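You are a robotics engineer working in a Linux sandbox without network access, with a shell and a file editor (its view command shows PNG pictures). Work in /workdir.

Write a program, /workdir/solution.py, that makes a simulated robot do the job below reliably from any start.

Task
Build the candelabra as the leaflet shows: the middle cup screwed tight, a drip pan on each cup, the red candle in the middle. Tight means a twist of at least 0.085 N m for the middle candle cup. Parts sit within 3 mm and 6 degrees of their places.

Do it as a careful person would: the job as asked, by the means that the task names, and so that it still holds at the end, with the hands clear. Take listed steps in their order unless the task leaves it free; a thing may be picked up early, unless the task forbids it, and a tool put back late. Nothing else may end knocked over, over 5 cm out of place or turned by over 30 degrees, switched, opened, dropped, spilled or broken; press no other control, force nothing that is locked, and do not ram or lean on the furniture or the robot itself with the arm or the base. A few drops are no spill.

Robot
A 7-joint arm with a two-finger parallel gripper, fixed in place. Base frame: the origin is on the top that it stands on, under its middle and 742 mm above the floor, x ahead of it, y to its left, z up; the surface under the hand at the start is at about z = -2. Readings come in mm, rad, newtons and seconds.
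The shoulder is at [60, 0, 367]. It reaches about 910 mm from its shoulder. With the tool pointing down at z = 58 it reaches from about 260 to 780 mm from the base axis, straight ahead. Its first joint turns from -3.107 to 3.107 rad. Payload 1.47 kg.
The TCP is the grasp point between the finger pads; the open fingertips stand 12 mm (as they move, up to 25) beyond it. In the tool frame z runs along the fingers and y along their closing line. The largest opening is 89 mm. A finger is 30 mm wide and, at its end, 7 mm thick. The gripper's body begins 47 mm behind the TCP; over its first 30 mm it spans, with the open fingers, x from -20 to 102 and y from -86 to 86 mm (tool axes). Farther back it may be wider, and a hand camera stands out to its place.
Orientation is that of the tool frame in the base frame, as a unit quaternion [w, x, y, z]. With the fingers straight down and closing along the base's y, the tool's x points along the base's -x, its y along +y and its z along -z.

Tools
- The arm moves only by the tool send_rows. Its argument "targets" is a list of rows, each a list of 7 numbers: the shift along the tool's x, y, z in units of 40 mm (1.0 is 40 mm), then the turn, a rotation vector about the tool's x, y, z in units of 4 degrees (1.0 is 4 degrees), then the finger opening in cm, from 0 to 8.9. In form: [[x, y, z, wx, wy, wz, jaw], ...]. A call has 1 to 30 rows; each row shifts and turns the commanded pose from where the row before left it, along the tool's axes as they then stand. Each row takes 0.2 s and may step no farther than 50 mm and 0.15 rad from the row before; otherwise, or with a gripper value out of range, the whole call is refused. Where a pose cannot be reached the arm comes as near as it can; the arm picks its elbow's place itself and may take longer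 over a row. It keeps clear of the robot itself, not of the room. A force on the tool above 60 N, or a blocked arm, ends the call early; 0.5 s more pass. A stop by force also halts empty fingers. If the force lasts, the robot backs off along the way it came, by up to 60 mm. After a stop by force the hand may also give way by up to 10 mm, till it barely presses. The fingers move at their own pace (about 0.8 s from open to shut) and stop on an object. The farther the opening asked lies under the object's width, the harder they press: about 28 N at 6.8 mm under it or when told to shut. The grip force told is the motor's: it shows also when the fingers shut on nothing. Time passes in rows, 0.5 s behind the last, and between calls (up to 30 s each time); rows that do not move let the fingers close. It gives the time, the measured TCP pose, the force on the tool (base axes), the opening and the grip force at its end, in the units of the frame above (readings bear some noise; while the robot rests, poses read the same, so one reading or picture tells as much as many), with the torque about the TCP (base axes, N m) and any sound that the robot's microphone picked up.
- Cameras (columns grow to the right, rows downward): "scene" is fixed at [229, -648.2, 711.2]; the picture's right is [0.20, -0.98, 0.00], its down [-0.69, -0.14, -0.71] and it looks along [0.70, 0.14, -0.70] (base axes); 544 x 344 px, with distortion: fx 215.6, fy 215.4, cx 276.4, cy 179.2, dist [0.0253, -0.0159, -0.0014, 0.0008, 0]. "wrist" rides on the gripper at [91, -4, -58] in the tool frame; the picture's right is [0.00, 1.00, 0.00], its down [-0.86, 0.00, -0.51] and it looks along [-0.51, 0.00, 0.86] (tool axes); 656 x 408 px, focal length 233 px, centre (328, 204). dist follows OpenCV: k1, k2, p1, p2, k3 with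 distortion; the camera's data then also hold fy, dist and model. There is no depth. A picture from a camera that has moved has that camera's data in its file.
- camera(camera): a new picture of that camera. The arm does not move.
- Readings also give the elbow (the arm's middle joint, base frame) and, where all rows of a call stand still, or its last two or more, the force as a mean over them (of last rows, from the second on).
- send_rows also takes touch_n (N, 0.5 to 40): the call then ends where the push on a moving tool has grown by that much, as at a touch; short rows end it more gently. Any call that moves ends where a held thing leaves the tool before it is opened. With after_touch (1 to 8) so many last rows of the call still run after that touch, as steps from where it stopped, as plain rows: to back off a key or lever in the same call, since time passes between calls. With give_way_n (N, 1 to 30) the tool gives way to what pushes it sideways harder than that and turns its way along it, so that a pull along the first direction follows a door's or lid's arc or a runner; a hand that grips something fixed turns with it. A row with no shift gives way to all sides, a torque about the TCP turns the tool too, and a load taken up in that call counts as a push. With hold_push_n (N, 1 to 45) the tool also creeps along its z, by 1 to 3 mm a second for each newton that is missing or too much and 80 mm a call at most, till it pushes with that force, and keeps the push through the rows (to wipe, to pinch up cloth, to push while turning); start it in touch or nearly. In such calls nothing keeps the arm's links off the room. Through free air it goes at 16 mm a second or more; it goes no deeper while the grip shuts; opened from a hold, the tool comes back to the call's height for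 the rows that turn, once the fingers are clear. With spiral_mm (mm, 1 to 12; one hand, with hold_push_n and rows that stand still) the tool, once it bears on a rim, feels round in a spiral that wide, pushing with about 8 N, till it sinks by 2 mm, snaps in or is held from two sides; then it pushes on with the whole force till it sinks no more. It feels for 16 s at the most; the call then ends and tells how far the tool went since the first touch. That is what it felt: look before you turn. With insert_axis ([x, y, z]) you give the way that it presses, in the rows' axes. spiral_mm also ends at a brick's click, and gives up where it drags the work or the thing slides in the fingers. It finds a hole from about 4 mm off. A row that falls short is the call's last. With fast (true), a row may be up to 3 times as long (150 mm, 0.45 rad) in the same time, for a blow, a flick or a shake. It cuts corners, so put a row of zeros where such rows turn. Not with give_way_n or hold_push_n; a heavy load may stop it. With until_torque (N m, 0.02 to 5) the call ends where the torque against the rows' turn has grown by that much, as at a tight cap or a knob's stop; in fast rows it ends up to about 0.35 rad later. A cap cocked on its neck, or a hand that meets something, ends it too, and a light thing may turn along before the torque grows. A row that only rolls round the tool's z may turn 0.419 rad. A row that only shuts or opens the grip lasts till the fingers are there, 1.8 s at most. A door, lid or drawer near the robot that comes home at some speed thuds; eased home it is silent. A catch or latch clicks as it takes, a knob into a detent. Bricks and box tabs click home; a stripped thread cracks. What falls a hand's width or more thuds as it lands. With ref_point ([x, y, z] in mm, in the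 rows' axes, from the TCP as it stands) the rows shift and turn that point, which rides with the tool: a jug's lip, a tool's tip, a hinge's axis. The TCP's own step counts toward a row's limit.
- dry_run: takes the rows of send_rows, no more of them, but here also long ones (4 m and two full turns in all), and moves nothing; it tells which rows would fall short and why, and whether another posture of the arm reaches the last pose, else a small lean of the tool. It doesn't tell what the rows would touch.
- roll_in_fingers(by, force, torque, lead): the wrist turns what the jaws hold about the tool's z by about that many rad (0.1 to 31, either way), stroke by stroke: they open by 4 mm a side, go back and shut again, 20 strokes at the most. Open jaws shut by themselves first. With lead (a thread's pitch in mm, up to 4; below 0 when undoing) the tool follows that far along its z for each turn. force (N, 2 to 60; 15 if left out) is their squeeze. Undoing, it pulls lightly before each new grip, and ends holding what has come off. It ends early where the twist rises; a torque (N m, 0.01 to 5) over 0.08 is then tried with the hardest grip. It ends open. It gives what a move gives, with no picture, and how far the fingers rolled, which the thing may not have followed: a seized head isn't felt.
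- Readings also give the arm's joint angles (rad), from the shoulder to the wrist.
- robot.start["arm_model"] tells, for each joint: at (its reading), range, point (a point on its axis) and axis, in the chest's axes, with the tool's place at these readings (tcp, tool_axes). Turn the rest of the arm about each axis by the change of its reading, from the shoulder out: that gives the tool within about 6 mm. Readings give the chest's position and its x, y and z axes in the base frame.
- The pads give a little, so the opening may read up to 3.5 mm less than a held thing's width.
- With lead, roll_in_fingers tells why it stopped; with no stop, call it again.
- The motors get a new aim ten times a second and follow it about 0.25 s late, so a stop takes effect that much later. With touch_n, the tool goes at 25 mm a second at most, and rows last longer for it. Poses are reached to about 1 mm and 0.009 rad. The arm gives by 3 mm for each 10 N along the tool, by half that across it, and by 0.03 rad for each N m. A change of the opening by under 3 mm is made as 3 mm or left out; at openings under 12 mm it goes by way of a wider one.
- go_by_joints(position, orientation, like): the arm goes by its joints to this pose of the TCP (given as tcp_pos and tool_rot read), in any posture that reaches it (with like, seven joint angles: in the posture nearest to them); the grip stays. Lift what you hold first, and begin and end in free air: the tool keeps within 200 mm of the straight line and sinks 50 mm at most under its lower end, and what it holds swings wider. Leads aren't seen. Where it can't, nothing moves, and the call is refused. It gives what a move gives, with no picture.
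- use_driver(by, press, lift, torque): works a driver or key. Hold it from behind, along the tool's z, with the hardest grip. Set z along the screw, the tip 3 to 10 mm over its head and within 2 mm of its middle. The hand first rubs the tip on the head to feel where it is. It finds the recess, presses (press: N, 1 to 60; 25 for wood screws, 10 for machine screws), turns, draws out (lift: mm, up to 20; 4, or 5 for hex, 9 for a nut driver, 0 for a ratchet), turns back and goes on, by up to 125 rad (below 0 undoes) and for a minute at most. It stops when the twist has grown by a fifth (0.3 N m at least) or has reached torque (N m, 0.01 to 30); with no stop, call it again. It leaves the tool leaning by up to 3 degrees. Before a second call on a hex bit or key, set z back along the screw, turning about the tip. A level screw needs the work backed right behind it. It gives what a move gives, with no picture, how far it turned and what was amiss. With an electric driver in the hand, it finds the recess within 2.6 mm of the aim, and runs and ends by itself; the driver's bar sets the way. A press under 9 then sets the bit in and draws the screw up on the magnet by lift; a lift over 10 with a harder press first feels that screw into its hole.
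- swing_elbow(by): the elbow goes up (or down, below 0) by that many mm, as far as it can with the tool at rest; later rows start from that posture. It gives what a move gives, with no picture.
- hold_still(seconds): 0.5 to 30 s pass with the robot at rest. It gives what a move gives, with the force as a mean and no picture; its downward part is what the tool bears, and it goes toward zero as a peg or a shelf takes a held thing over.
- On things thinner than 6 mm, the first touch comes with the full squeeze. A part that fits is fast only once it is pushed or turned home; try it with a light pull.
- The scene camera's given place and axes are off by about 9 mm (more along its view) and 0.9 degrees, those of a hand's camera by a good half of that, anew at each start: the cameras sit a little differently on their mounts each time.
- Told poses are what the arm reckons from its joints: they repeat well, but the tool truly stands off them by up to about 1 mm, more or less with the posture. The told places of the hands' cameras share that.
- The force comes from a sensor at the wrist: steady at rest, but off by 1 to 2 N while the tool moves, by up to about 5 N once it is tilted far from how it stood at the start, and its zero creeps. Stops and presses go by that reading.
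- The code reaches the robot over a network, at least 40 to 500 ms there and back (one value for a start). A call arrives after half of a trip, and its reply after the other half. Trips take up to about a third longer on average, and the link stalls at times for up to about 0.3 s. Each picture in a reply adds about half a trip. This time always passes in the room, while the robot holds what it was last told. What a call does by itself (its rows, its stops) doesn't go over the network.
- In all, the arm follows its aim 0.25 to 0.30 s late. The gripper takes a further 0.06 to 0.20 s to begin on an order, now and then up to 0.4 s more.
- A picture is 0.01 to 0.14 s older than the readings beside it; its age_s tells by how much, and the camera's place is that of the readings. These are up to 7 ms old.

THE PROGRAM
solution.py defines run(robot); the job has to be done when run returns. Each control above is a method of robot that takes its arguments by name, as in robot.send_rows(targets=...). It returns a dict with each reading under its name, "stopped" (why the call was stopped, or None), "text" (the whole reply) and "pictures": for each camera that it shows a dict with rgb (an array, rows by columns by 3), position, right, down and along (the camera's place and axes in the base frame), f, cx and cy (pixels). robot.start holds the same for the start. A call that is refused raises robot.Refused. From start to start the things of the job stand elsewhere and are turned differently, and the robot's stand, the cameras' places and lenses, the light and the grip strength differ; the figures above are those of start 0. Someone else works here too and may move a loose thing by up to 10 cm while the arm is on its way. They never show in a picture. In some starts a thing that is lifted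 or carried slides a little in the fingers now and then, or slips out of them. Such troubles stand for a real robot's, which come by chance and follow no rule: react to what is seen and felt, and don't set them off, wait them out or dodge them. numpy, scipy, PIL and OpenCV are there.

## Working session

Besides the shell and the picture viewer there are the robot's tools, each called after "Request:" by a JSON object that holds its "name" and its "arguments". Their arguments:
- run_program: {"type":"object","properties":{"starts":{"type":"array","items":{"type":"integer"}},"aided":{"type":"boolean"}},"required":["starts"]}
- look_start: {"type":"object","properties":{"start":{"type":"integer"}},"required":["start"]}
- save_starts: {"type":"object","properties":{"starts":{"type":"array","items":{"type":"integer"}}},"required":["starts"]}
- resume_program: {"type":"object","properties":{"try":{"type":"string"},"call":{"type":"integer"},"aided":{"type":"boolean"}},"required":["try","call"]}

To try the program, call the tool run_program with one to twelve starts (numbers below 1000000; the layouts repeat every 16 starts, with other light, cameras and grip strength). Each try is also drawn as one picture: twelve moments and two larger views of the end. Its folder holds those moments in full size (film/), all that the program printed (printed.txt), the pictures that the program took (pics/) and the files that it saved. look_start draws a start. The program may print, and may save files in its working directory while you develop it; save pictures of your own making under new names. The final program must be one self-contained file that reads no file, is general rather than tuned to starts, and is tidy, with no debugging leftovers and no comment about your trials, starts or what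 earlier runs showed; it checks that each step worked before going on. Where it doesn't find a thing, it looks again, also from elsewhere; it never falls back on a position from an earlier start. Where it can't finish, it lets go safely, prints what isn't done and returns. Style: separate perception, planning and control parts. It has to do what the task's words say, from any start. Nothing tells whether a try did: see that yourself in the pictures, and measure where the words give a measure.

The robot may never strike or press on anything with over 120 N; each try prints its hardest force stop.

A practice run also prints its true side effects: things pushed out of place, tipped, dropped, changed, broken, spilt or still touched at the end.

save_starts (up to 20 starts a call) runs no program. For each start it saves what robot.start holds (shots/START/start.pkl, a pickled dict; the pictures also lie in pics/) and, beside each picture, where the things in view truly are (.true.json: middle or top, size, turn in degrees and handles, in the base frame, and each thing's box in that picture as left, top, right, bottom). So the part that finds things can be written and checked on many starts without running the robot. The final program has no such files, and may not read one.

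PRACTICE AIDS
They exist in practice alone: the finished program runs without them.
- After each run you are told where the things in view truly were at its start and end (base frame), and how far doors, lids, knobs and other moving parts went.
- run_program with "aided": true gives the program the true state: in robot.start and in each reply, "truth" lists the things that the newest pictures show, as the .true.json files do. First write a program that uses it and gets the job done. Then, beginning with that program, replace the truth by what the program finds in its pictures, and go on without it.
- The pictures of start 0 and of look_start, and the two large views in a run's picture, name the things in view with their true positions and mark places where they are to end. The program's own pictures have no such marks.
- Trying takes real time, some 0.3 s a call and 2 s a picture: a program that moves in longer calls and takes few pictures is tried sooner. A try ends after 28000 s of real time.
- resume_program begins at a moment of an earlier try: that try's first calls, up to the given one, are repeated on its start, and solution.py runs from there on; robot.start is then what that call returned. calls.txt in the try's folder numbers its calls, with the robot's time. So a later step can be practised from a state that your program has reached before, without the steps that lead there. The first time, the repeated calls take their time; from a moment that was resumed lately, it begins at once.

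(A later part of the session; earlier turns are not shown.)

```bash
cd /workdir && cat src/44_grasps.py
```

```text
FINGER_ROOM, SCANT_ROOM = 16.0, 7.0


class Grasps:
    """The ways in which the hand can take a part by one grip.

    poses: the tool in the part's frame, as (kinds, copies by the part's symmetry, 4, 4).
    """

    DEPTH_COSTS = {4.5: 0.9, 7: 0.45, 11: 0.15, 16: 0.0}
    SIDE_COSTS = {0: 0.0, -6: 0.25, 6: 0.25, -10.5: 0.6, 10.5: 0.6}

    def __init__(self, part, grip):
        self.grip, self.width = grip, part.scale * grip.width
        self.openings = self.width, self.width + FINGER_ROOM
        tilt, depth, side = grid(rad(np.arange(-180, 180, 10)), list(self.DEPTH_COSTS), list(self.SIDE_COSTS)).T
        place = frame(grip.place[:3, :3], part.scale * grip.place[:3, 3])
        offsets = np.outer(side, X) + np.outer(depth - finger_reach(self.width), Z)
        poses = place @ turn(np.outer(tilt, Y)) @ DOWN @ shift(offsets)
        balls = hand_balls(self.width)
        gaps = part.at(np.eye(4)).distance(apply_each(poses, balls[:, :3])) - balls[:, 3]
        fits = (gaps.min(1) > -1.2) & (gaps[:, :len(PALM_BALLS)].min(1) > 8)
        self.poses = spins(part.shape.folds) @ poses[fits, None]
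        self.costs = grip.cost + np.array([self.DEPTH_COSTS[d] + self.SIDE_COSTS[s] for d, s in zip(depth, side)])[fits]
        patches, radii = pad_contacts(part.at(np.eye(4)), poses[fits], self.width)
        held = inverse(poses[fits])
        self.costs += 0.3 * ramp(radii, 12.5, 6.5)
        self.leverage = abs(np.cross(held[:, :3, 3] - patches, held[:, :3, 2])[:, 1]) / np.maximum(radii, 1)
        self.camera_x = self.poses[:, 0, 0] @ (*CAMERA_PLACE, 1)
        self.coaxial = (abs(self.poses[:, 0, :2, 2:]) < 1e-6).all((1, 2))

    def gripped_pose(self, part, skew):
        """The pose into which fingers that come so much askew turn the part on the table as they close."""
        return turned_about(part.pose, skew * Z, part.point(self.grip.place[:3, 3]))

    def costs_for(self, goals):
        """The cup has to be held along its axis to be screwed on.

        An arm has to be held firmly, or a push on its tenon swivels it, and so that the stem does not hide it.
        """
        shape = goals.seats[0].shape if goals.seats else None
        if shape is CUP:
            return np.where(self.coaxial, self.costs, np.inf)
        if shape is ARM:
            costs = self.costs + 4 * ramp(self.leverage, 2.5, 4.5) + 2 * ramp(self.camera_x, 15, 0)
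            return np.where(self.camera_x > 0, costs, np.inf)
        return self.costs


class Manner:
    """How the fingers come to a part: with so much room, lengthwise or by the way by which they take it out."""

    def __init__(self, way, room, lengthwise):
        self.way, self.room, self.lengthwise = way, room, lengthwise


class Pick:
    """How to take a part: its pose once gripped, the tool's pose in its frame, the manner, and where it can then go."""

    def __init__(self, pose, grasp, grip, manner, goals, cost):
        self.pose, self.grasp, self.grip, self.manner, self.goals, self.cost = pose, grasp, grip, manner, goals, cost


class Goals:
    """Poses at any of which a part may be put, coming down from so high above them."""

    def __init__(self, poses, height, costs=0.0, seats=None):
        self.poses, self.height, self.seats = np.asarray(poses), height, seats
        self.costs = np.broadcast_to(costs, len(poses))


class Planner:
    """Chooses grasps, places and viewpoints that the arm can reach without touching anything."""

    HOVER, SEATING_WEIGHT = 55.0, 3.0

    def __init__(self, kinematics, scene):
        self.kinematics, self.scene = kinematics, scene
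        self.known_grasps, self.shunned = {}, []
        self.random = np.random.default_rng(0)

    def space(self, without=()):
        return Space(self.kinematics, self.scene.table, self.scene.obstacles(without), self.shunned)

    def grasps(self, shape):
        if shape not in self.known_grasps:
            self.known_grasps[shape] = [Grasps(Body(shape, scale=self.scene.foot.scale), grip) for grip in shape.grips]
        return self.known_grasps[shape]

    def squared_up(self, part):
        """A round part with its y axis level and, if it stands upright, its x axis pointing away from the robot."""
        if part.shape.folds != ROUND:
            return part
        across = np.cross(Z, part.axis if abs(part.axis[2]) < 0.97 else part.position - self.kinematics.shoulder)
        return part.at(axes_frame(across, part.axis, part.position))

    def seat_goals(self, seats):
        height = self.scene.foot.scale * seats[0].gates[0] + self.HOVER
        return Goals([self.scene.seat_pose(seat) for seat in seats], height, seats=seats)

    def way_out(self, part, direction, space):
        """The shortest move in this direction that frees the part; None if it would hit a thing or graze the work."""
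        lengths = np.arange(0, 181, 5)
        moves = np.outer(lengths, direction)
        gaps = space.tool_gaps(shift(moves), body_balls(part))
        from_work = part.distance(self.scene.work.surface - moves[:, None]).min(1)
        passable = np.logical_and.accumulate((gaps > min(gaps[0], 1) - 2.5) & (from_work > min(from_work[0], 8) - 2))
        free = passable & (gaps > 10) & (lengths > self.HOVER)
        return moves[free.argmax()] if free.any() else None

    def brushes(self, part, tools, width, manner):
        """Whether the open fingers would brush the part on their way to or from these poses."""
        alone, way = Space(self.kinematics, -np.inf, [part]), open_way(tools, unit(manner.way), manner.lengthwise)
        lengths = [0] * (manner.room > FINGER_ROOM) + [8, 20, 35]
        gaps = [alone.tool_gaps(shift(length * way) @ tools, hand_balls(width + manner.room)) for length in lengths]
        return np.min(gaps, 0) < 0.2 * min(manner.room, FINGER_ROOM)

    def way_off(self, part, tool, width, height):
        """The move by which the opened fingers leave a part."""
        return open_way(tool, height * Z, self.brushes(part, tool[None], width, Manner(Z, FINGER_ROOM, False))[0])

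    def taking_costs(self, part, tools, width, manner, space):
        costs = space.shaft_costs(tools, manner.way, (width, width + manner.room), manner.lengthwise)
        free = np.isfinite(costs)
        costs[free] += np.where(self.brushes(part, tools[free], width, manner), np.inf, 2 * (manner.room < FINGER_ROOM))
        return costs

    def putting_costs(self, poses, goals, openings, space):
        """For each kind of grasp, the cost of the best among a few of its most promising goals."""
        tools = (goals.poses[:, None] @ poses[:, None]).reshape(len(poses), -1, 4, 4)
        extra = np.repeat(goals.costs, poses.shape[1])
        camera_outward = dot(heading(self.kinematics.azimuth(tools[..., :3, 3])), tools[..., :3, 0])
        promise = space.rough_costs(tools, openings[0]) + extra + (camera_outward < -0.6)
        chosen = np.argsort(promise + self.random.uniform(0, 1, promise.shape), axis=1)[:, :max(8, 160 // len(poses))]
        tools = tools[np.arange(len(poses))[:, None], chosen]
        return (space.shaft_costs(tools, goals.height * Z, openings) + extra[chosen]).min(1)

    def batches(self, part, goals, space, skew=0.0):
        """The kinds of grasp that may do, in batches, each with a lower bound on its cost; the most promising first."""
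        batches = []
        for grasps in self.grasps(part.shape):
            taking = space.rough_costs(grasps.gripped_pose(part, skew) @ grasps.poses, grasps.width)
            bounds = grasps.costs_for(goals) + taking.min(1)
            kinds = np.flatnonzero(np.isfinite(bounds))
            copies = grasps.poses[kinds, ::max(part.shape.folds // (8 if goals.seats else 2), 1)]
            putting = space.rough_costs(goals.poses[:, None, None] @ copies, grasps.width)
            bounds[kinds] += (putting.min(2) + goals.costs[:, None]).min(0)
            kinds = kinds[np.argsort(bounds[kinds])][:np.isfinite(bounds[kinds]).sum()]
            size = 240 // max(part.shape.folds, 8)
            batches += [(bounds[kinds[first]], grasps, kinds[first:first + size])
                        for first in range(0, len(kinds), size)]
        return sorted(batches, key=lambda batch: batch[0])

    def best_pick(self, part, goals, manner, batches, space, skew):
        """Goes through the batches until none that is left can do much better than the best so far."""
        best, patience = None, 8
        for bound, grasps, kinds in batches:
            patience -= best is not None
            if best and (best.cost < bound + 0.5 or not patience):
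                break
            pose = grasps.gripped_pose(part, skew)
            taking = self.taking_costs(part, pose @ grasps.poses[kinds], grasps.width, manner, space)
            costs = grasps.costs_for(goals)[kinds] + taking.min(1)
            free = costs < (best.cost if best else np.inf)
            if free.any():
                costs[free] += self.putting_costs(grasps.poses[kinds[free]], goals, grasps.openings, space)
            if costs.min() < (best.cost if best else np.inf):
                kind = costs.argmin()
                grasp = grasps.poses[kinds[kind], taking[kind].argmin()]
                best = Pick(pose, grasp, grasps.grip, manner, goals, costs[kind])
        return best

    def manners(self, part, space, skew):
        """The manners in which the part might be taken, the plainest first."""
        sides = heading(self.kinematics.azimuth(part.middle) + rad([180, 120, 240, 60, 300, 0]))
        rooms = (FINGER_ROOM + 24, FINGER_ROOM + 12) if skew else (FINGER_ROOM, SCANT_ROOM)
        for direction in [Z, *unit(sides + 0.8 * Z), *unit(sides + 2 * Z)]:
            if (way := self.way_out(part, direction, space)) is not None:
                for room, lengthwise in itertools.product(rooms, (False, True)):
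                    yield Manner(way, room, lengthwise)

    def has_headroom(self, part, pick, space):
        """Whether the hand can come down to the part from above all things, and go up again with it."""
        tool, manner, width = pick.pose @ pick.grasp, pick.manner, part.scale * pick.grip.width
        coming = open_way(tool, manner.way, manner.lengthwise), hand_balls(width + manner.room)
        going = manner.way, np.vstack([hand_balls(width), body_balls(part.at(inverse(pick.grasp)))])
        return all(any(space.route(end, end, balls, self.scene.skyline) for end in self.kinematics.far_end(tool, way))
                   for way, balls in (coming, going))

    def pick(self, part, goals, skew=0.0):
        """A good way to take the part so that it can be put at one of the goals; None if there is none."""
        space = self.space([part])
        batches = self.batches(part, goals, space, skew)[:60]
        manners = itertools.islice(self.manners(part, space, skew), 2 if goals.seats else 8 if skew else None)
        picks = (self.best_pick(part, goals, manner, batches, space, skew) for manner in manners)
        return next((pick for pick in picks if pick and self.has_headroom(part, pick, space)), None)

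    def room_beside_arms(self, part):
        """How far the mounted arms will be from the part and from the hand, which leans back to reach a far one."""
        lean = 170 * ramp(self.kinematics.radius(part.middle), 720, 850) * heading(self.kinematics.azimuth(part.middle))
        return self.scene.distance_from_arms(np.linspace(part.middle, part.middle - lean, 8)).min()

    def under_arms(self, shape):
        """The loose parts that mounted parts of this shape would keep the hand from, but for the first to go in."""
        first, needed = min(self.scene.lying(shape), key=self.room_beside_arms), {ARM: 48, PAN: 36}.get(shape, 0)
        return [part for part in self.scene.loose
                if needed and part is not first and self.room_beside_arms(part) < needed]

    def free_spots(self, part):
        """A few open places on the table, and how poor each is."""
        scene, across = self.scene, np.arange(-450, 451, 15)
        spots = scene.foot.position + grid(across, across, [0])
        spots = spots[np.all([scene.on_table(spots + 0.5 * part.radius * step) for step in (X, Y, -X, -Y)], 0)]
        room = np.min([body.distance(spots + height * Z) for body in scene.obstacles([part]) for height in (12, 70)], 0)
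        from_arms = scene.distance_from_arms(spots)
        costs = (2 * ramp(room - 0.8 * part.radius, 70, 0) ** 2 + abs(self.kinematics.radius(spots) - 480) / 200
                 + ramp(from_arms, 110, 30) + 3 * (from_arms < 55) + norm(spots - part.middle, axis=1) / 1000)
        costs[room < 0.5 * part.radius + 10] = np.inf
        for _ in range(6):
            if np.isfinite(costs).any():
                spot = spots[costs.argmin()]
                yield spot, costs.min() / 2
                costs[norm(spots - spot, axis=1) < 60] = np.inf

    def onward_costs(self, part, poses):
        """What it would cost to take the part to its seat from each of these poses, which are all of one rest."""
        seats = self.scene.open_seats()
        best = self.random.uniform(9.5, 10.5, len(poses)) + 2.5 * angle_between(poses[0, :3, 2], Z)
        if not seats or seats[0].shape is not part.shape:
            return 0 * best
        goals, space = self.seat_goals(seats), self.space([part])
        nearby = part.at(frame(poses[0, :3, :3], [450, 0, poses[0, 2, 3]]))
        for _, grasps, kinds in self.batches(nearby, goals, space)[:6]:
            tools = grasps.poses[kinds]
            seating = grasps.costs_for(goals)[kinds] + self.putting_costs(tools, goals, grasps.openings, space)
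            promise = seating[:, None] + space.rough_costs(nearby.pose @ tools, grasps.width)
            for kind, fold in zip(*np.unravel_index(np.argsort(promise, axis=None)[:16:5], promise.shape)):
                if (better := promise[kind, fold] < best).any():
                    taking = space.shaft_costs(poses[better] @ tools[kind, fold], self.HOVER * Z, grasps.openings)
                    best[better] = np.minimum(best[better], seating[kind] + taking)
        return best

    def rest_goals(self, part, rest, rank):
        """The poses in which the part can be left on the table in this rest."""
        lifted = shift(-np.r_[part.at(rest).middle[:2], part.at(rest).surface[:, 2].min()]) @ rest
        turns = spins(1 if part.shape.folds == ROUND and abs(rest[2, 2]) > 0.99 else 12)
        entries = [(shift(spot) @ turn(self.kinematics.azimuth(spot) * Z) @ spin @ lifted, poorness)
                   for spot, poorness in self.free_spots(part) for spin in turns]
        poses, costs = np.array([pose for pose, _ in entries]), np.array([poorness for _, poorness in entries])
        things = Space(self.kinematics, -np.inf, self.scene.obstacles([part]))
        free = things.tool_gaps(poses, body_balls(part.at(np.eye(4)))) > 12
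        if not free.any():
            return None
        onward = self.SEATING_WEIGHT * self.onward_costs(part, poses[free])
        return Goals(poses[free], self.HOVER, 2 * rank + costs[free] + onward)

    def pick_to_put_down(self, part):
        """The best way to move the part to an open, handy place; an arm may be taken askew if need be."""
        places = [goals for rank, rest in enumerate(part.shape.stances) if (goals := self.rest_goals(part, rest, rank))]
        for skew in rad([0, 15, -15, 30, -30, 45, -45] if part.shape is ARM else [0]):
            if picks := [pick for goals in places if (pick := self.pick(part, goals, skew))]:
                return min(picks, key=lambda pick: pick.cost)
        return None

    def choose_pick(self, part, seats, urgency):
        """Straight to a seat, unless that is awkward and the part can first be set down handier."""
        direct = self.pick(part, self.seat_goals(seats)) if seats else None
        if direct and direct.cost < 3.5 + urgency:
            return direct
        aside = self.pick_to_put_down(part)
        return aside if not direct or aside and aside.cost + urgency < self.SEATING_WEIGHT * direct.cost else direct

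    def placing(self, hold, goals, joints):
        """The cost of the best goal for the held part, its index, and which of its symmetric turns to give the part."""
        held, width = hold.part, hold.width
        turns = spins(held.shape.folds)
        tools = (goals.poses[:, None] @ turns @ inverse(held.pose)).reshape(-1, 4, 4)
        costs = self.space().shaft_costs(tools, goals.height * Z, (width, width + FINGER_ROOM))
        costs += np.repeat(goals.costs, len(turns))
        costs += 0.05 * abs(self.kinematics.first_guess(tools)[:, 6] - joints[6])
        goal, spin = divmod(costs.argmin(), len(turns))
        return costs.min(), goal, turns[spin]

    def resting_place(self, hold, tool, joints):
        """A pose on the table for the held part: in one of its rests if possible, else as the hand holds it."""
        as_held = [frame((pose @ hold.part.pose)[:3, :3]) for pose in (DOWN, tool)]
        stances, least, best = hold.part.shape.stances, np.inf, None
        for rank, rest in enumerate([*stances, *as_held]):
            if (best is None or rank < len(stances)) and (goals := self.rest_goals(hold.body(tool), rest, rank)):
                cost, goal, spin = self.placing(hold, goals, joints)
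                if cost < least:
                    least, best = cost, goals.poses[goal] @ spin
        return best

    def viewpoints(self, point, mount, balls, joints, eyes, nearest):
        """Postures from which the camera sees the point from another side than from these eyes, the best first."""
        side, lean, roll, distance = grid(rad([0, 90, 180, 270]), rad([0, 20, 45]), rad(np.arange(0, 360, 30)),
                                          nearest * np.array([1, 1.3, 1.7])).T
        distinct = (side == 0) | (lean == rad(20))
        tools = leaning(self.kinematics.azimuth(point) + side, lean, roll)[distinct]
        along = (tools @ mount)[:, :3, 2]
        places = point - distance[distinct, None] * along
        tools[:, :3, 3] = places - (tools @ mount)[:, :3, 3]
        costs = (2 * distance / nearest + 0.3 * lean)[distinct] + ramp(-along[:, 2], 0.88, 1)
        for eye in eyes:
            costs += 3 * ramp(angle_between(places - point, eye - point), rad(48), 0)
        for body in self.scene.near(point):
            if body.distance(point[None])[0] > 12:
                costs += 2 * body.crossed(places, along, 0, norm(places - point, axis=1), -6)
        space = self.space()
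        free = space.tool_gaps(tools, balls) >= Space.AMPLE
        postures, reached = self.kinematics.solve(tools[free])
        reached &= space.arm_gaps(postures) >= Space.AMPLE
        postures, costs = postures[reached], (costs + space.misgivings(tools))[free][reached]
        costs += 0.5 * self.kinematics.strain(postures) + 0.1 * abs(postures - joints).sum(1)
        return postures[np.argsort(costs)]
```

```bash
cd /workdir && cat src/36_scene.py src/52_observer.py src/50_manipulator.py src/24_leaflet.py
```

```text
class Scene:
    """What is known about the things on the table."""

    def __init__(self):
        self.screens, self.clutter, self.loose = [STAND], [], []
        self.foot = self.rack = self.block = self.tabletop = None
        self.mounted, self.unchecked = {}, []
        self.work_lost = self.work_measured = False

    @property
    def table(self):
        return self.foot.position[2] if self.foot else 0.0

    @property
    def work(self):
        """The candelabra as far as it is built."""
        return compound("candelabra", [self.foot, *self.mounted.values()], self.foot.pose)

    @property
    def skyline(self):
        """The height of the tallest thing that could be shifted about."""
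        return self.work.surface[:, 2].max()

    def bodies(self, without=()):
        known = [*self.screens, self.foot, self.rack, self.block, *self.mounted.values(), *self.loose]
        return [body for body in known if body and body not in without]

    def obstacles(self, without=()):
        return self.bodies(without) + self.clutter

    def near(self, point, without=()):
        """The bodies that may hide something at this point."""
        return [body for body in self.bodies(without) if norm(body.middle - point) < body.radius + 130]

    def mark_tabletop(self):
        """Takes the area between the robot and the things on the table to be table."""
        things = [body for body in (self.foot, self.rack, self.block) if body]
        corners = [body.point(grid(*zip(*body.shape.bounds)) * 0.7) for body in things]
        self.tabletop = Delaunay(np.vstack([ORIGIN, *corners, *[body.middle for body in self.loose]])[:, :2])

    def on_table(self, points):
        return self.tabletop.find_simplex(points[:, :2]) >= 0

    def seat_pose(self, seat):
        carrier = self.mounted.get(seat.carrier, self.foot)
        return carrier.pose @ frame(seat.place[:3, :3], self.foot.scale * seat.place[:3, 3])

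    def lying(self, shape):
        return [body for body in self.loose if body.shape is shape]

    def missing(self):
        """The shapes of which fewer lie about than are still needed."""
        needed = Counter(seat.shape for seat in SEATS if seat not in self.mounted)
        return list(needed - Counter(body.shape for body in self.loose))

    def move_work(self, pose):
        change = pose @ inverse(self.foot.pose)
        self.foot = self.foot.at(pose)
        self.mounted = {seat: body.at(change @ body.pose) for seat, body in self.mounted.items()}

    def measure_work(self, views):
        """Takes up how the foot's stem is turned or, once that is covered, how the bare arms hang."""
        if len(self.mounted) < 2:
            self.foot = refine_foot(self.foot, views, list(self.mounted.values()))
            self.loose = [Body(body.shape, body.pose, self.foot.scale) for body in self.loose]
        carriers = [seat.carrier for seat in self.mounted]
        for seat, part in self.mounted.items():
            if seat.shape is ARM and seat not in carriers:
                self.mounted[seat] = self.part_over(seat, views) or part
        self.work_measured = True

    def follow_seat(self, seat, views):
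        """Takes up small shifts of the candelabra and of the part that has the seat; false if they are gone."""
        if not self.follow_work(views):
            return False
        if seat.carrier:
            carrier = self.mounted[seat.carrier]
            rocks = seat.carrier.shape is HUB and len(views) > 1
            prior = leeway(1, 1) if rocks else leeway((1, 1, 0.1), (0.2, 0.2, 1))
            self.mounted[seat.carrier] = fit(carrier, views, prior, self.near(carrier.middle, [carrier]), (3, 1.5))
        return True

    def part_over(self, seat, views, freedom=2.0):
        """The part that was put into the seat, where the views show it: in the seat or above it; else None."""
        part = self.mounted.get(seat) or Body(seat.shape, self.seat_pose(seat), self.foot.scale)
        others, prior = self.near(part.middle, [part]), leeway((freedom, freedom, 2), freedom)
        tries = [fit(part.at(shift(height * Z) @ part.pose), views, prior, others, (4, 2, 1.5, 1.5))
                 for height in np.arange(0, seat.gates[0] + 3, 5)]
        return likeliest(tries, views, others, 0.45)

    def misfit(self, seat, part):
        """How far a part is from its seat, where 1 is four fifths of what the task allows."""
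        seated = part.at(self.seat_pose(seat))
        return max(norm(part.middle - seated.middle) / 2.4, angle_between(part.axis, seated.axis) / rad(4.8))

    def distance_from_arms(self, points):
        """How far the points are, seen from above, from where the arms are or will be."""
        arms = [Body(ARM, self.seat_pose(seat), self.foot.scale) for seat in SEATS if seat.shape is ARM]
        return cKDTree(np.vstack([arm.surface[:, :2] for arm in arms])).query(points[..., :2])[0]

    def open_seats(self):
        return next((seats for step in STEPS if (seats := [seat for seat in step if seat not in self.mounted])), [])

    def follow_work(self, views):
        """Takes up a small shift of the candelabra; false if it is no longer where it was."""
        others = self.near(self.foot.middle, [self.foot, *self.mounted.values()])
        turning = 3 if len(self.mounted) > 1 else 0.3
        work = fit(self.work, views, leeway((3, 3, 0), (0, 0, turning)), others, (5, 2.5, 1.5), self.foot.position)
        agreement = Agreement(work, views, others, 1.5)
        if agreement.share > 0.5:
            self.move_work(work.pose)
        self.work_lost = agreement.share <= 0.5 and agreement.seen >= 30
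        return not self.work_lost

    def find_work(self, views):
        """Finds the candelabra again after it was moved."""
        work, tries = self.work, []
        for spot in dark_discs(views, self.foot.position, 260, self.table, self.screens):
            near = best_views(views, spot + 60 * Z, 3, self.screens)
            for yaw in rad(np.arange(0, 360, 15 if len(self.mounted) > 1 else 360)):
                guess = work.at(frame(work.pose[:3, :3], spot) @ turn(yaw * Z))
                tries.append(fit(guess, near, leeway((10, 10, 0), (0, 0, 10)), self.screens, (8, 4, 2, 1.5), spot))
        work = likeliest(tries, views, self.screens, 0.5)
        if work:
            self.move_work(work.pose)
            self.work_lost = self.work_measured = False
        return work is not None

    def refitted(self, body, views, prior):
        """The body as these views show it; None if it is not there."""
        others = self.near(body.middle, [body])
        fitted = fit(body, views, prior, others, (6, 3, 1.5, 1.5))
        return fitted if Agreement(fitted, views, others, 1.3).share > 0.55 else None

    def replace(self, old, new):
        self.loose = [body for body in self.loose if body is not old] + [new] * (new is not None)
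        return new

    def update(self, part, views, prior):
        return self.replace(part, self.refitted(part, views, prior))

    def still_there(self, body, views):
        """False if the views show that the body is no longer where it was."""
        close = [view for view in views
                 if view.frames(view.project(body.middle), 15) and norm(view.eye - body.middle) < 420]
        agreement = Agreement(body, close, self.near(body.middle, [body]), 2.5)
        return agreement.seen < 40 or agreement.share > 0.45

    def forget_moved(self, views):
        self.loose = [body for body in self.loose if self.still_there(body, views)]

    def dismount(self, seat, part):
        """The seat is empty again and its part, if seen, loose; so is a candle that stands in the way of a pan."""
        later = [other for other in self.mounted
                 if seat.shape is PAN and other.shape in CANDLES and other.carrier is seat.carrier]
        self.loose += [self.mounted.pop(other) for other in later] + [part] * (part is not None)
        del self.mounted[seat]
        self.unchecked = [other for other in self.unchecked if other in self.mounted]

    def adopt_seated(self):
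        """A loose part that is found to sit in its seat counts as mounted."""
        for seat, part in itertools.product(self.open_seats(), self.loose):
            if part.shape is seat.shape is not CUP and self.misfit(seat, part) < 1:
                self.mounted[seat] = part
                self.unchecked.append(seat)
                self.replace(part, None)

    def search(self, views, centre, half):
        """Adds the missing parts that the views show; returns the spots that stay unexplained."""
        identifier = Identifier(views, self.foot, self.screens)
        unexplained = []
        for spot, shapes in coloured_spots(views, centre, half, self.foot, self.screens):
            if set(shapes) & set(self.missing()) and not self.explains(spot):
                body = identifier.identify(spot, shapes, self.bodies(self.screens))
                if body and not self.explains(body.middle):
                    self.loose.append(body)
                else:
                    unexplained.append(spot)
        standing = [body for body in self.loose if body.shape in CANDLES and body.axis[2] > 0.97]
        if not self.block or sum(self.block.distance(candle.position[None])[0] > 0 for candle in standing) > 1:
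            self.block = find_block(standing, views, self.foot, self.screens) or self.block
        return [spot for spot in unexplained if not self.explains(spot)]

    def cluttered(self, spot):
        return any(body.distance(spot[None])[0] < 15 for body in self.clutter)

    def explains(self, spot):
        column = spot - np.outer([0, 10, 20], Z)
        return any(body.distance(column).min() < 12 for body in [*self.loose, *self.mounted.values()])
class Observer:
    """Takes the camera to where it is needed and keeps the scene up to date."""

    SURVEY_HEIGHT = 400.0
    LEFTMOST = 100.0  # the azimuth, in degrees, beyond which the arm comes near the post on its stand

    def __init__(self, arm):
        self.arm, self.planner, self.scene = arm, arm.planner, arm.planner.scene
        self.kinematics, self.calibration = arm.kinematics, arm.calibration
        self.table_colour = None
        self.survey_views, self.hints = [], []

    def view(self):
        """A picture from where the arm stands; it also shows how a held part sits."""
        view, hold = self.arm.view(), self.arm.hold
        if self.table_colour is not None:
            view.set_table_colour(self.table_colour)
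        if hold:
            hold.follow(view, self.scene.near(view.tool[:3, 3]))
            view.hand.append(hold.body(view.tool))
        return view

    def look(self, point, earlier=(), nearest=170):
        """A view of the point from another side than these, past the fingers and what they hold."""
        arm, eyes = self.arm, [view.eye for view in earlier]
        sight = self.calibration.mount @ turn(rad(18 if arm.hold else 8 if arm.opening < 80 else 0) * X)
        arm.travel(self.planner.viewpoints(point, sight, arm.balls, arm.joints, eyes, nearest))
        return self.view()

    def look_round(self, point, count, nearest):
        views = []
        for _ in range(count):
            views.append(self.look(point, views, nearest))
        return views

    def rise(self):
        """Takes the hand up above all things on the table, and away from the robot's own column."""
        position = self.arm.tool[:3, 3]
        outward = max(330 - self.kinematics.radius(position), 0) * heading(self.kinematics.azimuth(position))
        up = max(self.SURVEY_HEIGHT - position[2], 0) * Z
        self.arm.move_by(0.2 * outward + 0.3 * up, 30)
        self.arm.move_by(0.8 * outward + 0.7 * up, 30)

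    def ring(self, radius, lean, azimuths, rolls):
        """Views from high above the table, on an arc round the robot."""
        views = []
        for azimuth, roll in zip(rad(azimuths), itertools.cycle(rad(rolls))):
            position = self.kinematics.shoulder * [1, 1, 0] + radius * heading(azimuth) + self.SURVEY_HEIGHT * Z
            pose = shift(position) @ leaning(azimuth, rad(lean), roll)
            if not self.arm.swing_to(self.kinematics.solve(pose[None])[0][0]):
                break
            views.append(self.view())
        return views

    def overview(self, azimuths):
        return self.ring(420, 8, azimuths, (-15, 15)) + self.ring(630, 28, azimuths[::-1], (50, -50))

    def survey(self):
        """Finds the foot, the parts and all that is in the way."""
        scene, views = self.scene, self.survey_views
        self.rise()
        for arc in ((-60, 80, 6), (-110, self.LEFTMOST, 8), (-160, self.LEFTMOST, 9)):
            views += self.overview(np.linspace(*arc))
            self.calibration.solve(views)
            scene.screens = [STAND, *find_leaflets(self.calibration.feature_points(views), views)]
            scene.foot = find_foot(views, scene.screens)
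            if scene.foot:
                break
        else:
            raise Impasse("the foot is nowhere to be seen")
        self.table_colour = table_colour_round(scene.foot, views)
        for view in views:
            view.set_table_colour(self.table_colour)
        scene.rack = find_rack(views, scene.foot, scene.screens)
        self.hints = scene.search(views, scene.foot.position, 500)
        scene.clutter = find_clutter(views, scene.foot, scene.screens, scene.bodies(scene.screens))
        scene.mark_tabletop()

    def find_work(self):
        for nearest in (360, 440):
            if self.scene.find_work(self.look_round(self.scene.foot.position, 3, nearest)):
                return
        raise Setback("the candelabra is no longer to be found")

    def watch_work(self, height, count, nearest=170):
        """So many close views of the candelabra that all show it in the same place."""
        for _ in range(4):
            views = []
            while len(views) < count and (not views or self.scene.follow_work(views[-1:])):
                views.append(self.look(self.scene.foot.point(height * Z), views, nearest))
            if len(views) == count and self.scene.follow_work(views[-1:]):
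                return views
            self.find_work()
        raise Setback("the candelabra does not stay in place")

    def measure_work(self):
        """Measures the candelabra in close views, which at first also sharpen the calibration."""
        views = self.watch_work(0.8 * STEM_TOP, 6, 160)
        if self.survey_views:
            self.calibration.solve(self.survey_views + views)
            self.survey_views = []
        self.scene.measure_work(views)

    def inspect(self, part):
        """The part as two close views show it."""
        place, views = part.middle, []
        for prior in (leeway((5, 5, 1), 2), leeway(3, 5)):
            views.append(self.look(part.middle, views))
            part = self.scene.update(part, views, prior)
            if not part:
                raise Setback("a part is not where it was", place)
        return part

    def review(self, place, nearest=280):
        """Looks at what has changed round this place."""
        scene = self.scene
        views = self.look_round(np.r_[place[:2], scene.table + 20], 4, nearest)
        if scene.follow_work(views):
            scene.forget_moved(views)
            scene.search(views, place, 260)
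            scene.adopt_seated()

    def search(self):
        """Looks for missing parts: closely at a spot that could not be made out, or else all over the table again."""
        scene = self.scene
        self.hints = [spot for spot in self.hints if not scene.explains(spot)]
        if self.hints:
            spot = self.hints[0]
            self.hints = [other for other in self.hints[:8] if norm(other - spot) > 100]
            self.review(spot, self.planner.random.uniform(200, 260))
            return
        self.arm.climb(self.SURVEY_HEIGHT - 50)
        middle = np.degrees(self.kinematics.azimuth(scene.foot.position)) + self.planner.random.uniform(-12, 12)
        views = self.overview(np.linspace(middle - 80, min(middle + 80, self.LEFTMOST), 7))
        if scene.follow_work(views):
            scene.forget_moved(views)
            self.hints = [spot for spot in scene.search(views, scene.foot.position, 650) if not scene.cluttered(spot)]

    def confirm(self, seat):
        """Checks from two or more sides that a part sits in its seat; if it does not, it counts as loose again."""
        scene, views = self.scene, []
        place = scene.mounted[seat].middle
        while len(views) < 4:
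            views.append(self.look(place, views))
            if not (scene.follow_work(views[-1:]) and scene.follow_seat(seat, views)):
                return
            part = scene.part_over(seat, views) if len(views) > 1 else None
            if part and scene.misfit(seat, part) < 0.6 + 0.15 * len(views):
                scene.mounted[seat] = part
                scene.unchecked.remove(seat)
                return
        scene.dismount(seat, part)
        raise Setback(f"the {seat.name} does not sit in its place", None if part else place)

    def inspect_work(self):
        """Looks the candelabra over, and notes the pans and candles that need a closer look."""
        scene, views = self.scene, self.watch_work(STUD_TOP, 4, 260)
        for seat in [seat for seat in scene.mounted if seat.shape in (PAN, *CANDLES)]:
            part = scene.follow_seat(seat, views) and scene.part_over(seat, views)
            if not part or scene.misfit(seat, part) > 1.2:
                scene.unchecked.append(seat)
# =====================================================================================
# Control
# =====================================================================================

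class Setback(Exception):
    """A step did not work; it may on another try, after another look at this place."""

    def __init__(self, message, place=None):
        super().__init__(message)
        self.place = place


class Impasse(Exception):
    """The job cannot be finished."""


class Manipulator:
    """Moves the arm and the fingers, in true poses, and knows what they hold."""

    GUARD = 4.0

    def __init__(self, robot, planner, calibration):
        self.robot, self.planner, self.calibration = robot, planner, calibration
        self.kinematics = planner.kinematics
        self.jaw, self.hold = 89.0, None
        self.take(robot.start)

    def take(self, reading, aim=None):
        """Takes in a reading; true if the move ran to its end."""
        self.reading = reading
        self.joints, self.opening = np.array(reading["joint angles"]), reading["gripper_width"]
        self.force, self.twist = np.array(reading["ft_force"]), reading["torque"][2]
        self.told = told_tool(reading)
        self.told_aim = aim if aim is not None and np.less(gap(aim, self.told), (4, 0.03)).all() else self.told
        if self.hold and self.opening < self.hold.width - 5:
            name, self.hold = self.hold.part.shape.name, None
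            raise Setback(f"the {name} left the fingers", self.told[:3, 3])
        return not reading.get("stopped")

    @property
    def correction(self):
        return self.calibration.correction(self.joints[None])[0]

    @property
    def tool(self):
        return self.correction @ self.told

    @property
    def aim(self):
        return self.correction @ self.told_aim

    @property
    def held(self):
        return self.hold.body(self.tool)

    @property
    def balls(self):
        hand = hand_balls(round(self.opening))
        return np.vstack([hand, body_balls(self.hold.part)]) if self.hold else hand

    def tool_for(self, pose):
        """Where the tool has to be for the held part to have this pose."""
        return pose @ inverse(self.hold.part.pose)

    def send(self, poses, **options):
        """Sends told poses as rows; after a stop the aim is the point of their line that the tool got to."""
        line = np.concatenate([[self.told_aim], poses])
        steps = inverse(line[:-1]) @ poses
        rows = np.c_[steps[:, :3, 3] / 40, np.degrees(rotvec_of(steps)) / 4, np.full(len(steps), self.jaw / 10)]
        reading = self.robot.send_rows(targets=rows.tolist(), **options)
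        if not reading.get("stopped"):
            return self.take(reading, poses[-1]) and gap(poses[-1], self.told)[0] < 4
        passed = np.concatenate([line_path(a, b, 0.25) for a, b in zip(line, poses)])
        return self.take(reading, passed[norm(passed[:, :3, 3] - reading["tcp_pos"], axis=1).argmin()])

    def follow(self, poses, **options):
        """Goes through the poses, one in each row; false if it was stopped on the way."""
        poses = inverse(self.correction) @ poses
        return all(self.send(poses[first:first + 30], **options) for first in range(0, len(poses), 30))

    def move(self, pose, step=15.0, **options):
        return self.follow(line_path(self.aim, pose, step), **options)

    def move_by(self, offset, step=15.0, **options):
        return self.move(shift(offset) @ self.aim, step, **options)

    def rest(self):
        """Lets the tool settle; it then stands within half a step of the controller from its aim."""
        reading = self.robot.hold_still(seconds=0.5)
        lag = inverse(told_tool(reading)) @ self.told_aim
        lag = shift(lag[:3, 3].clip(-0.5, 0.5)) @ turn(rotvec_of(lag).clip(-0.0045, 0.0045))
        self.take(reading, told_tool(reading) @ lag)

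    def set_jaw(self, opening):
        self.jaw = float(np.clip(opening, 0, 89))
        self.follow(self.aim[None])

    def twist_by(self, angle):
        """Turns the tool about its own axis."""
        self.follow(self.aim @ turn(np.outer(np.linspace(0, angle, 2 + int(abs(angle) / 0.13))[1:], Z)))

    def roll(self, lead, torque):
        """Turns what is between the fingers along a thread (back, with a negative lead); an open hand first winds up.

        Returns how far along the thread that should have taken it, and why it was stopped, if it was.
        """
        if not self.hold:
            self.twist_by(-np.sign(lead) - self.joints[6])
        self.hold = None
        reading = self.robot.roll_in_fingers(by=15 if lead > 0 else -15, force=20, torque=torque, lead=float(lead))
        self.take(reading)
        return reading["fingers rolled"] * lead / (2 * np.pi), reading["stopped"] or ""

    def swing_leg(self, posture, halvings=2):
        """One leg of a swing. If the robot refuses it, it is halved, and at last followed gently by rows."""
        pose = self.kinematics.forward(posture[None])[0]
        x, y, z, w = Rotation.from_matrix(pose[:3, :3]).as_quat().tolist()
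        try:
            reading = self.robot.go_by_joints(position=pose[:3, 3].tolist(), orientation=[w, x, y, z],
                                              like=posture.tolist())
        except self.robot.Refused:
            if halvings:
                return all(self.swing_leg(end, halvings - 1) for end in ((self.joints + posture) / 2, posture))
            poses = self.kinematics.forward(self.kinematics.between(self.joints, posture))
            return self.follow(poses, touch_n=2 * self.GUARD)
        return self.take(reading)

    def swing_to(self, joints):
        """Goes straight through joint space; false if it was stopped."""
        legs = int(np.ceil(abs(joints - self.joints)[:4].max() / 1.1 + 1e-9))
        return all(self.swing_leg(posture) for posture in np.linspace(self.joints, joints, legs + 1)[1:])

    def travel(self, postures):
        """Goes to the first of these postures to which there is a way: briskly above all things, then gently down."""
        space, floor = self.planner.space(), self.planner.scene.skyline
        for goal in postures[:6]:
            if route := space.route(self.joints, goal, self.balls, floor):
                break
        else:
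            raise Setback("there is no free way for the arm")
        if not all(self.swing_to(posture) for posture in route if posture is not self.joints):
            raise Setback("the arm was stopped on its way", self.told[:3, 3])
        if route[1] is not goal:
            above, descent = self.aim, self.kinematics.forward(self.kinematics.between(route[1], goal)[1:])
            if not self.follow(descent, touch_n=self.GUARD):
                self.planner.shunned.append(self.kinematics.forward(goal[None])[0])
                self.move(above)
                raise Setback("the hand met something", above[:3, 3])

    def climb(self, level):
        """Takes the whole hand up above this level."""
        posture = self.planner.space().climb(self.joints, self.balls, level)
        if posture is None or not self.swing_to(posture):
            self.move_by(max(level + 30 - self.tool[2, 3], 0) * Z, 10, touch_n=2 * self.GUARD)

    def travel_to(self, pose, way):
        """Goes to the far end of a straight way that leads away from this pose."""
        try:
            self.travel(self.kinematics.far_end(pose, way))
        except Setback:
            self.planner.shunned.append(pose)
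            raise

    def view(self):
        self.rest()
        view = View(self.robot.camera(camera="wrist")["pictures"]["wrist"], self.joints, self.opening)
        self.calibration.told_mounts.append(inverse(self.told) @ view.told)
        self.calibration.place(view)
        return view
class Seat:
    """A part's place on the part that carries it, and the heights above it at which it can catch."""

    def __init__(self, name, shape, carrier, place, gates):
        self.name, self.shape, self.carrier, self.place, self.gates = name, shape, carrier, place, gates


def leaflet_steps():
    """The seats of the candelabra, step by step; within a step their order is free."""
    def on_stem(shape, height):
        return Seat(shape.name, shape, None, shift(height * Z), [STUD_TOP - height, max(STEM_TOP - height, 0)])

    def in_cups(shape, cups, depth, gates):
        return [Seat(f"{shape.name} on the {cup.name}", shape, cup, shift(mouths[cup.shape] - depth * Z), gates)
                for cup in cups]

    mouths = {ARM: np.array([ARM_REACH, 0, ARM_CUP_TOP]), CUP: CUP.height * Z}
    hub_height = FOOT_TOP + COLUMN.height
    collar_height = hub_height + HUB_TOP + BAR_OVER_HUB
    hub, cup = on_stem(HUB, hub_height), on_stem(CUP, collar_height + COLLAR.height)
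    arms = [Seat(f"{which} arm", ARM, hub, socket @ shift(-SOCKET_DEPTH * Z), [SOCKET_DEPTH])
            for which, socket in zip(("first", "second", "third", "fourth"), SOCKETS)]
    candle_gates = [CUP_DEPTH + 3, CUP_DEPTH]
    return [[on_stem(COLUMN, FOOT_TOP)], [hub], arms, [on_stem(COLLAR, collar_height)], [cup],
            in_cups(PAN, [*arms, cup], PAN_RECESS, [PAN_RECESS]),
            in_cups(GREEN_CANDLE, arms, CUP_DEPTH, candle_gates), in_cups(RED_CANDLE, [cup], CUP_DEPTH, candle_gates)]


STEPS = leaflet_steps()
SEATS = [seat for step in STEPS for seat in step]
```

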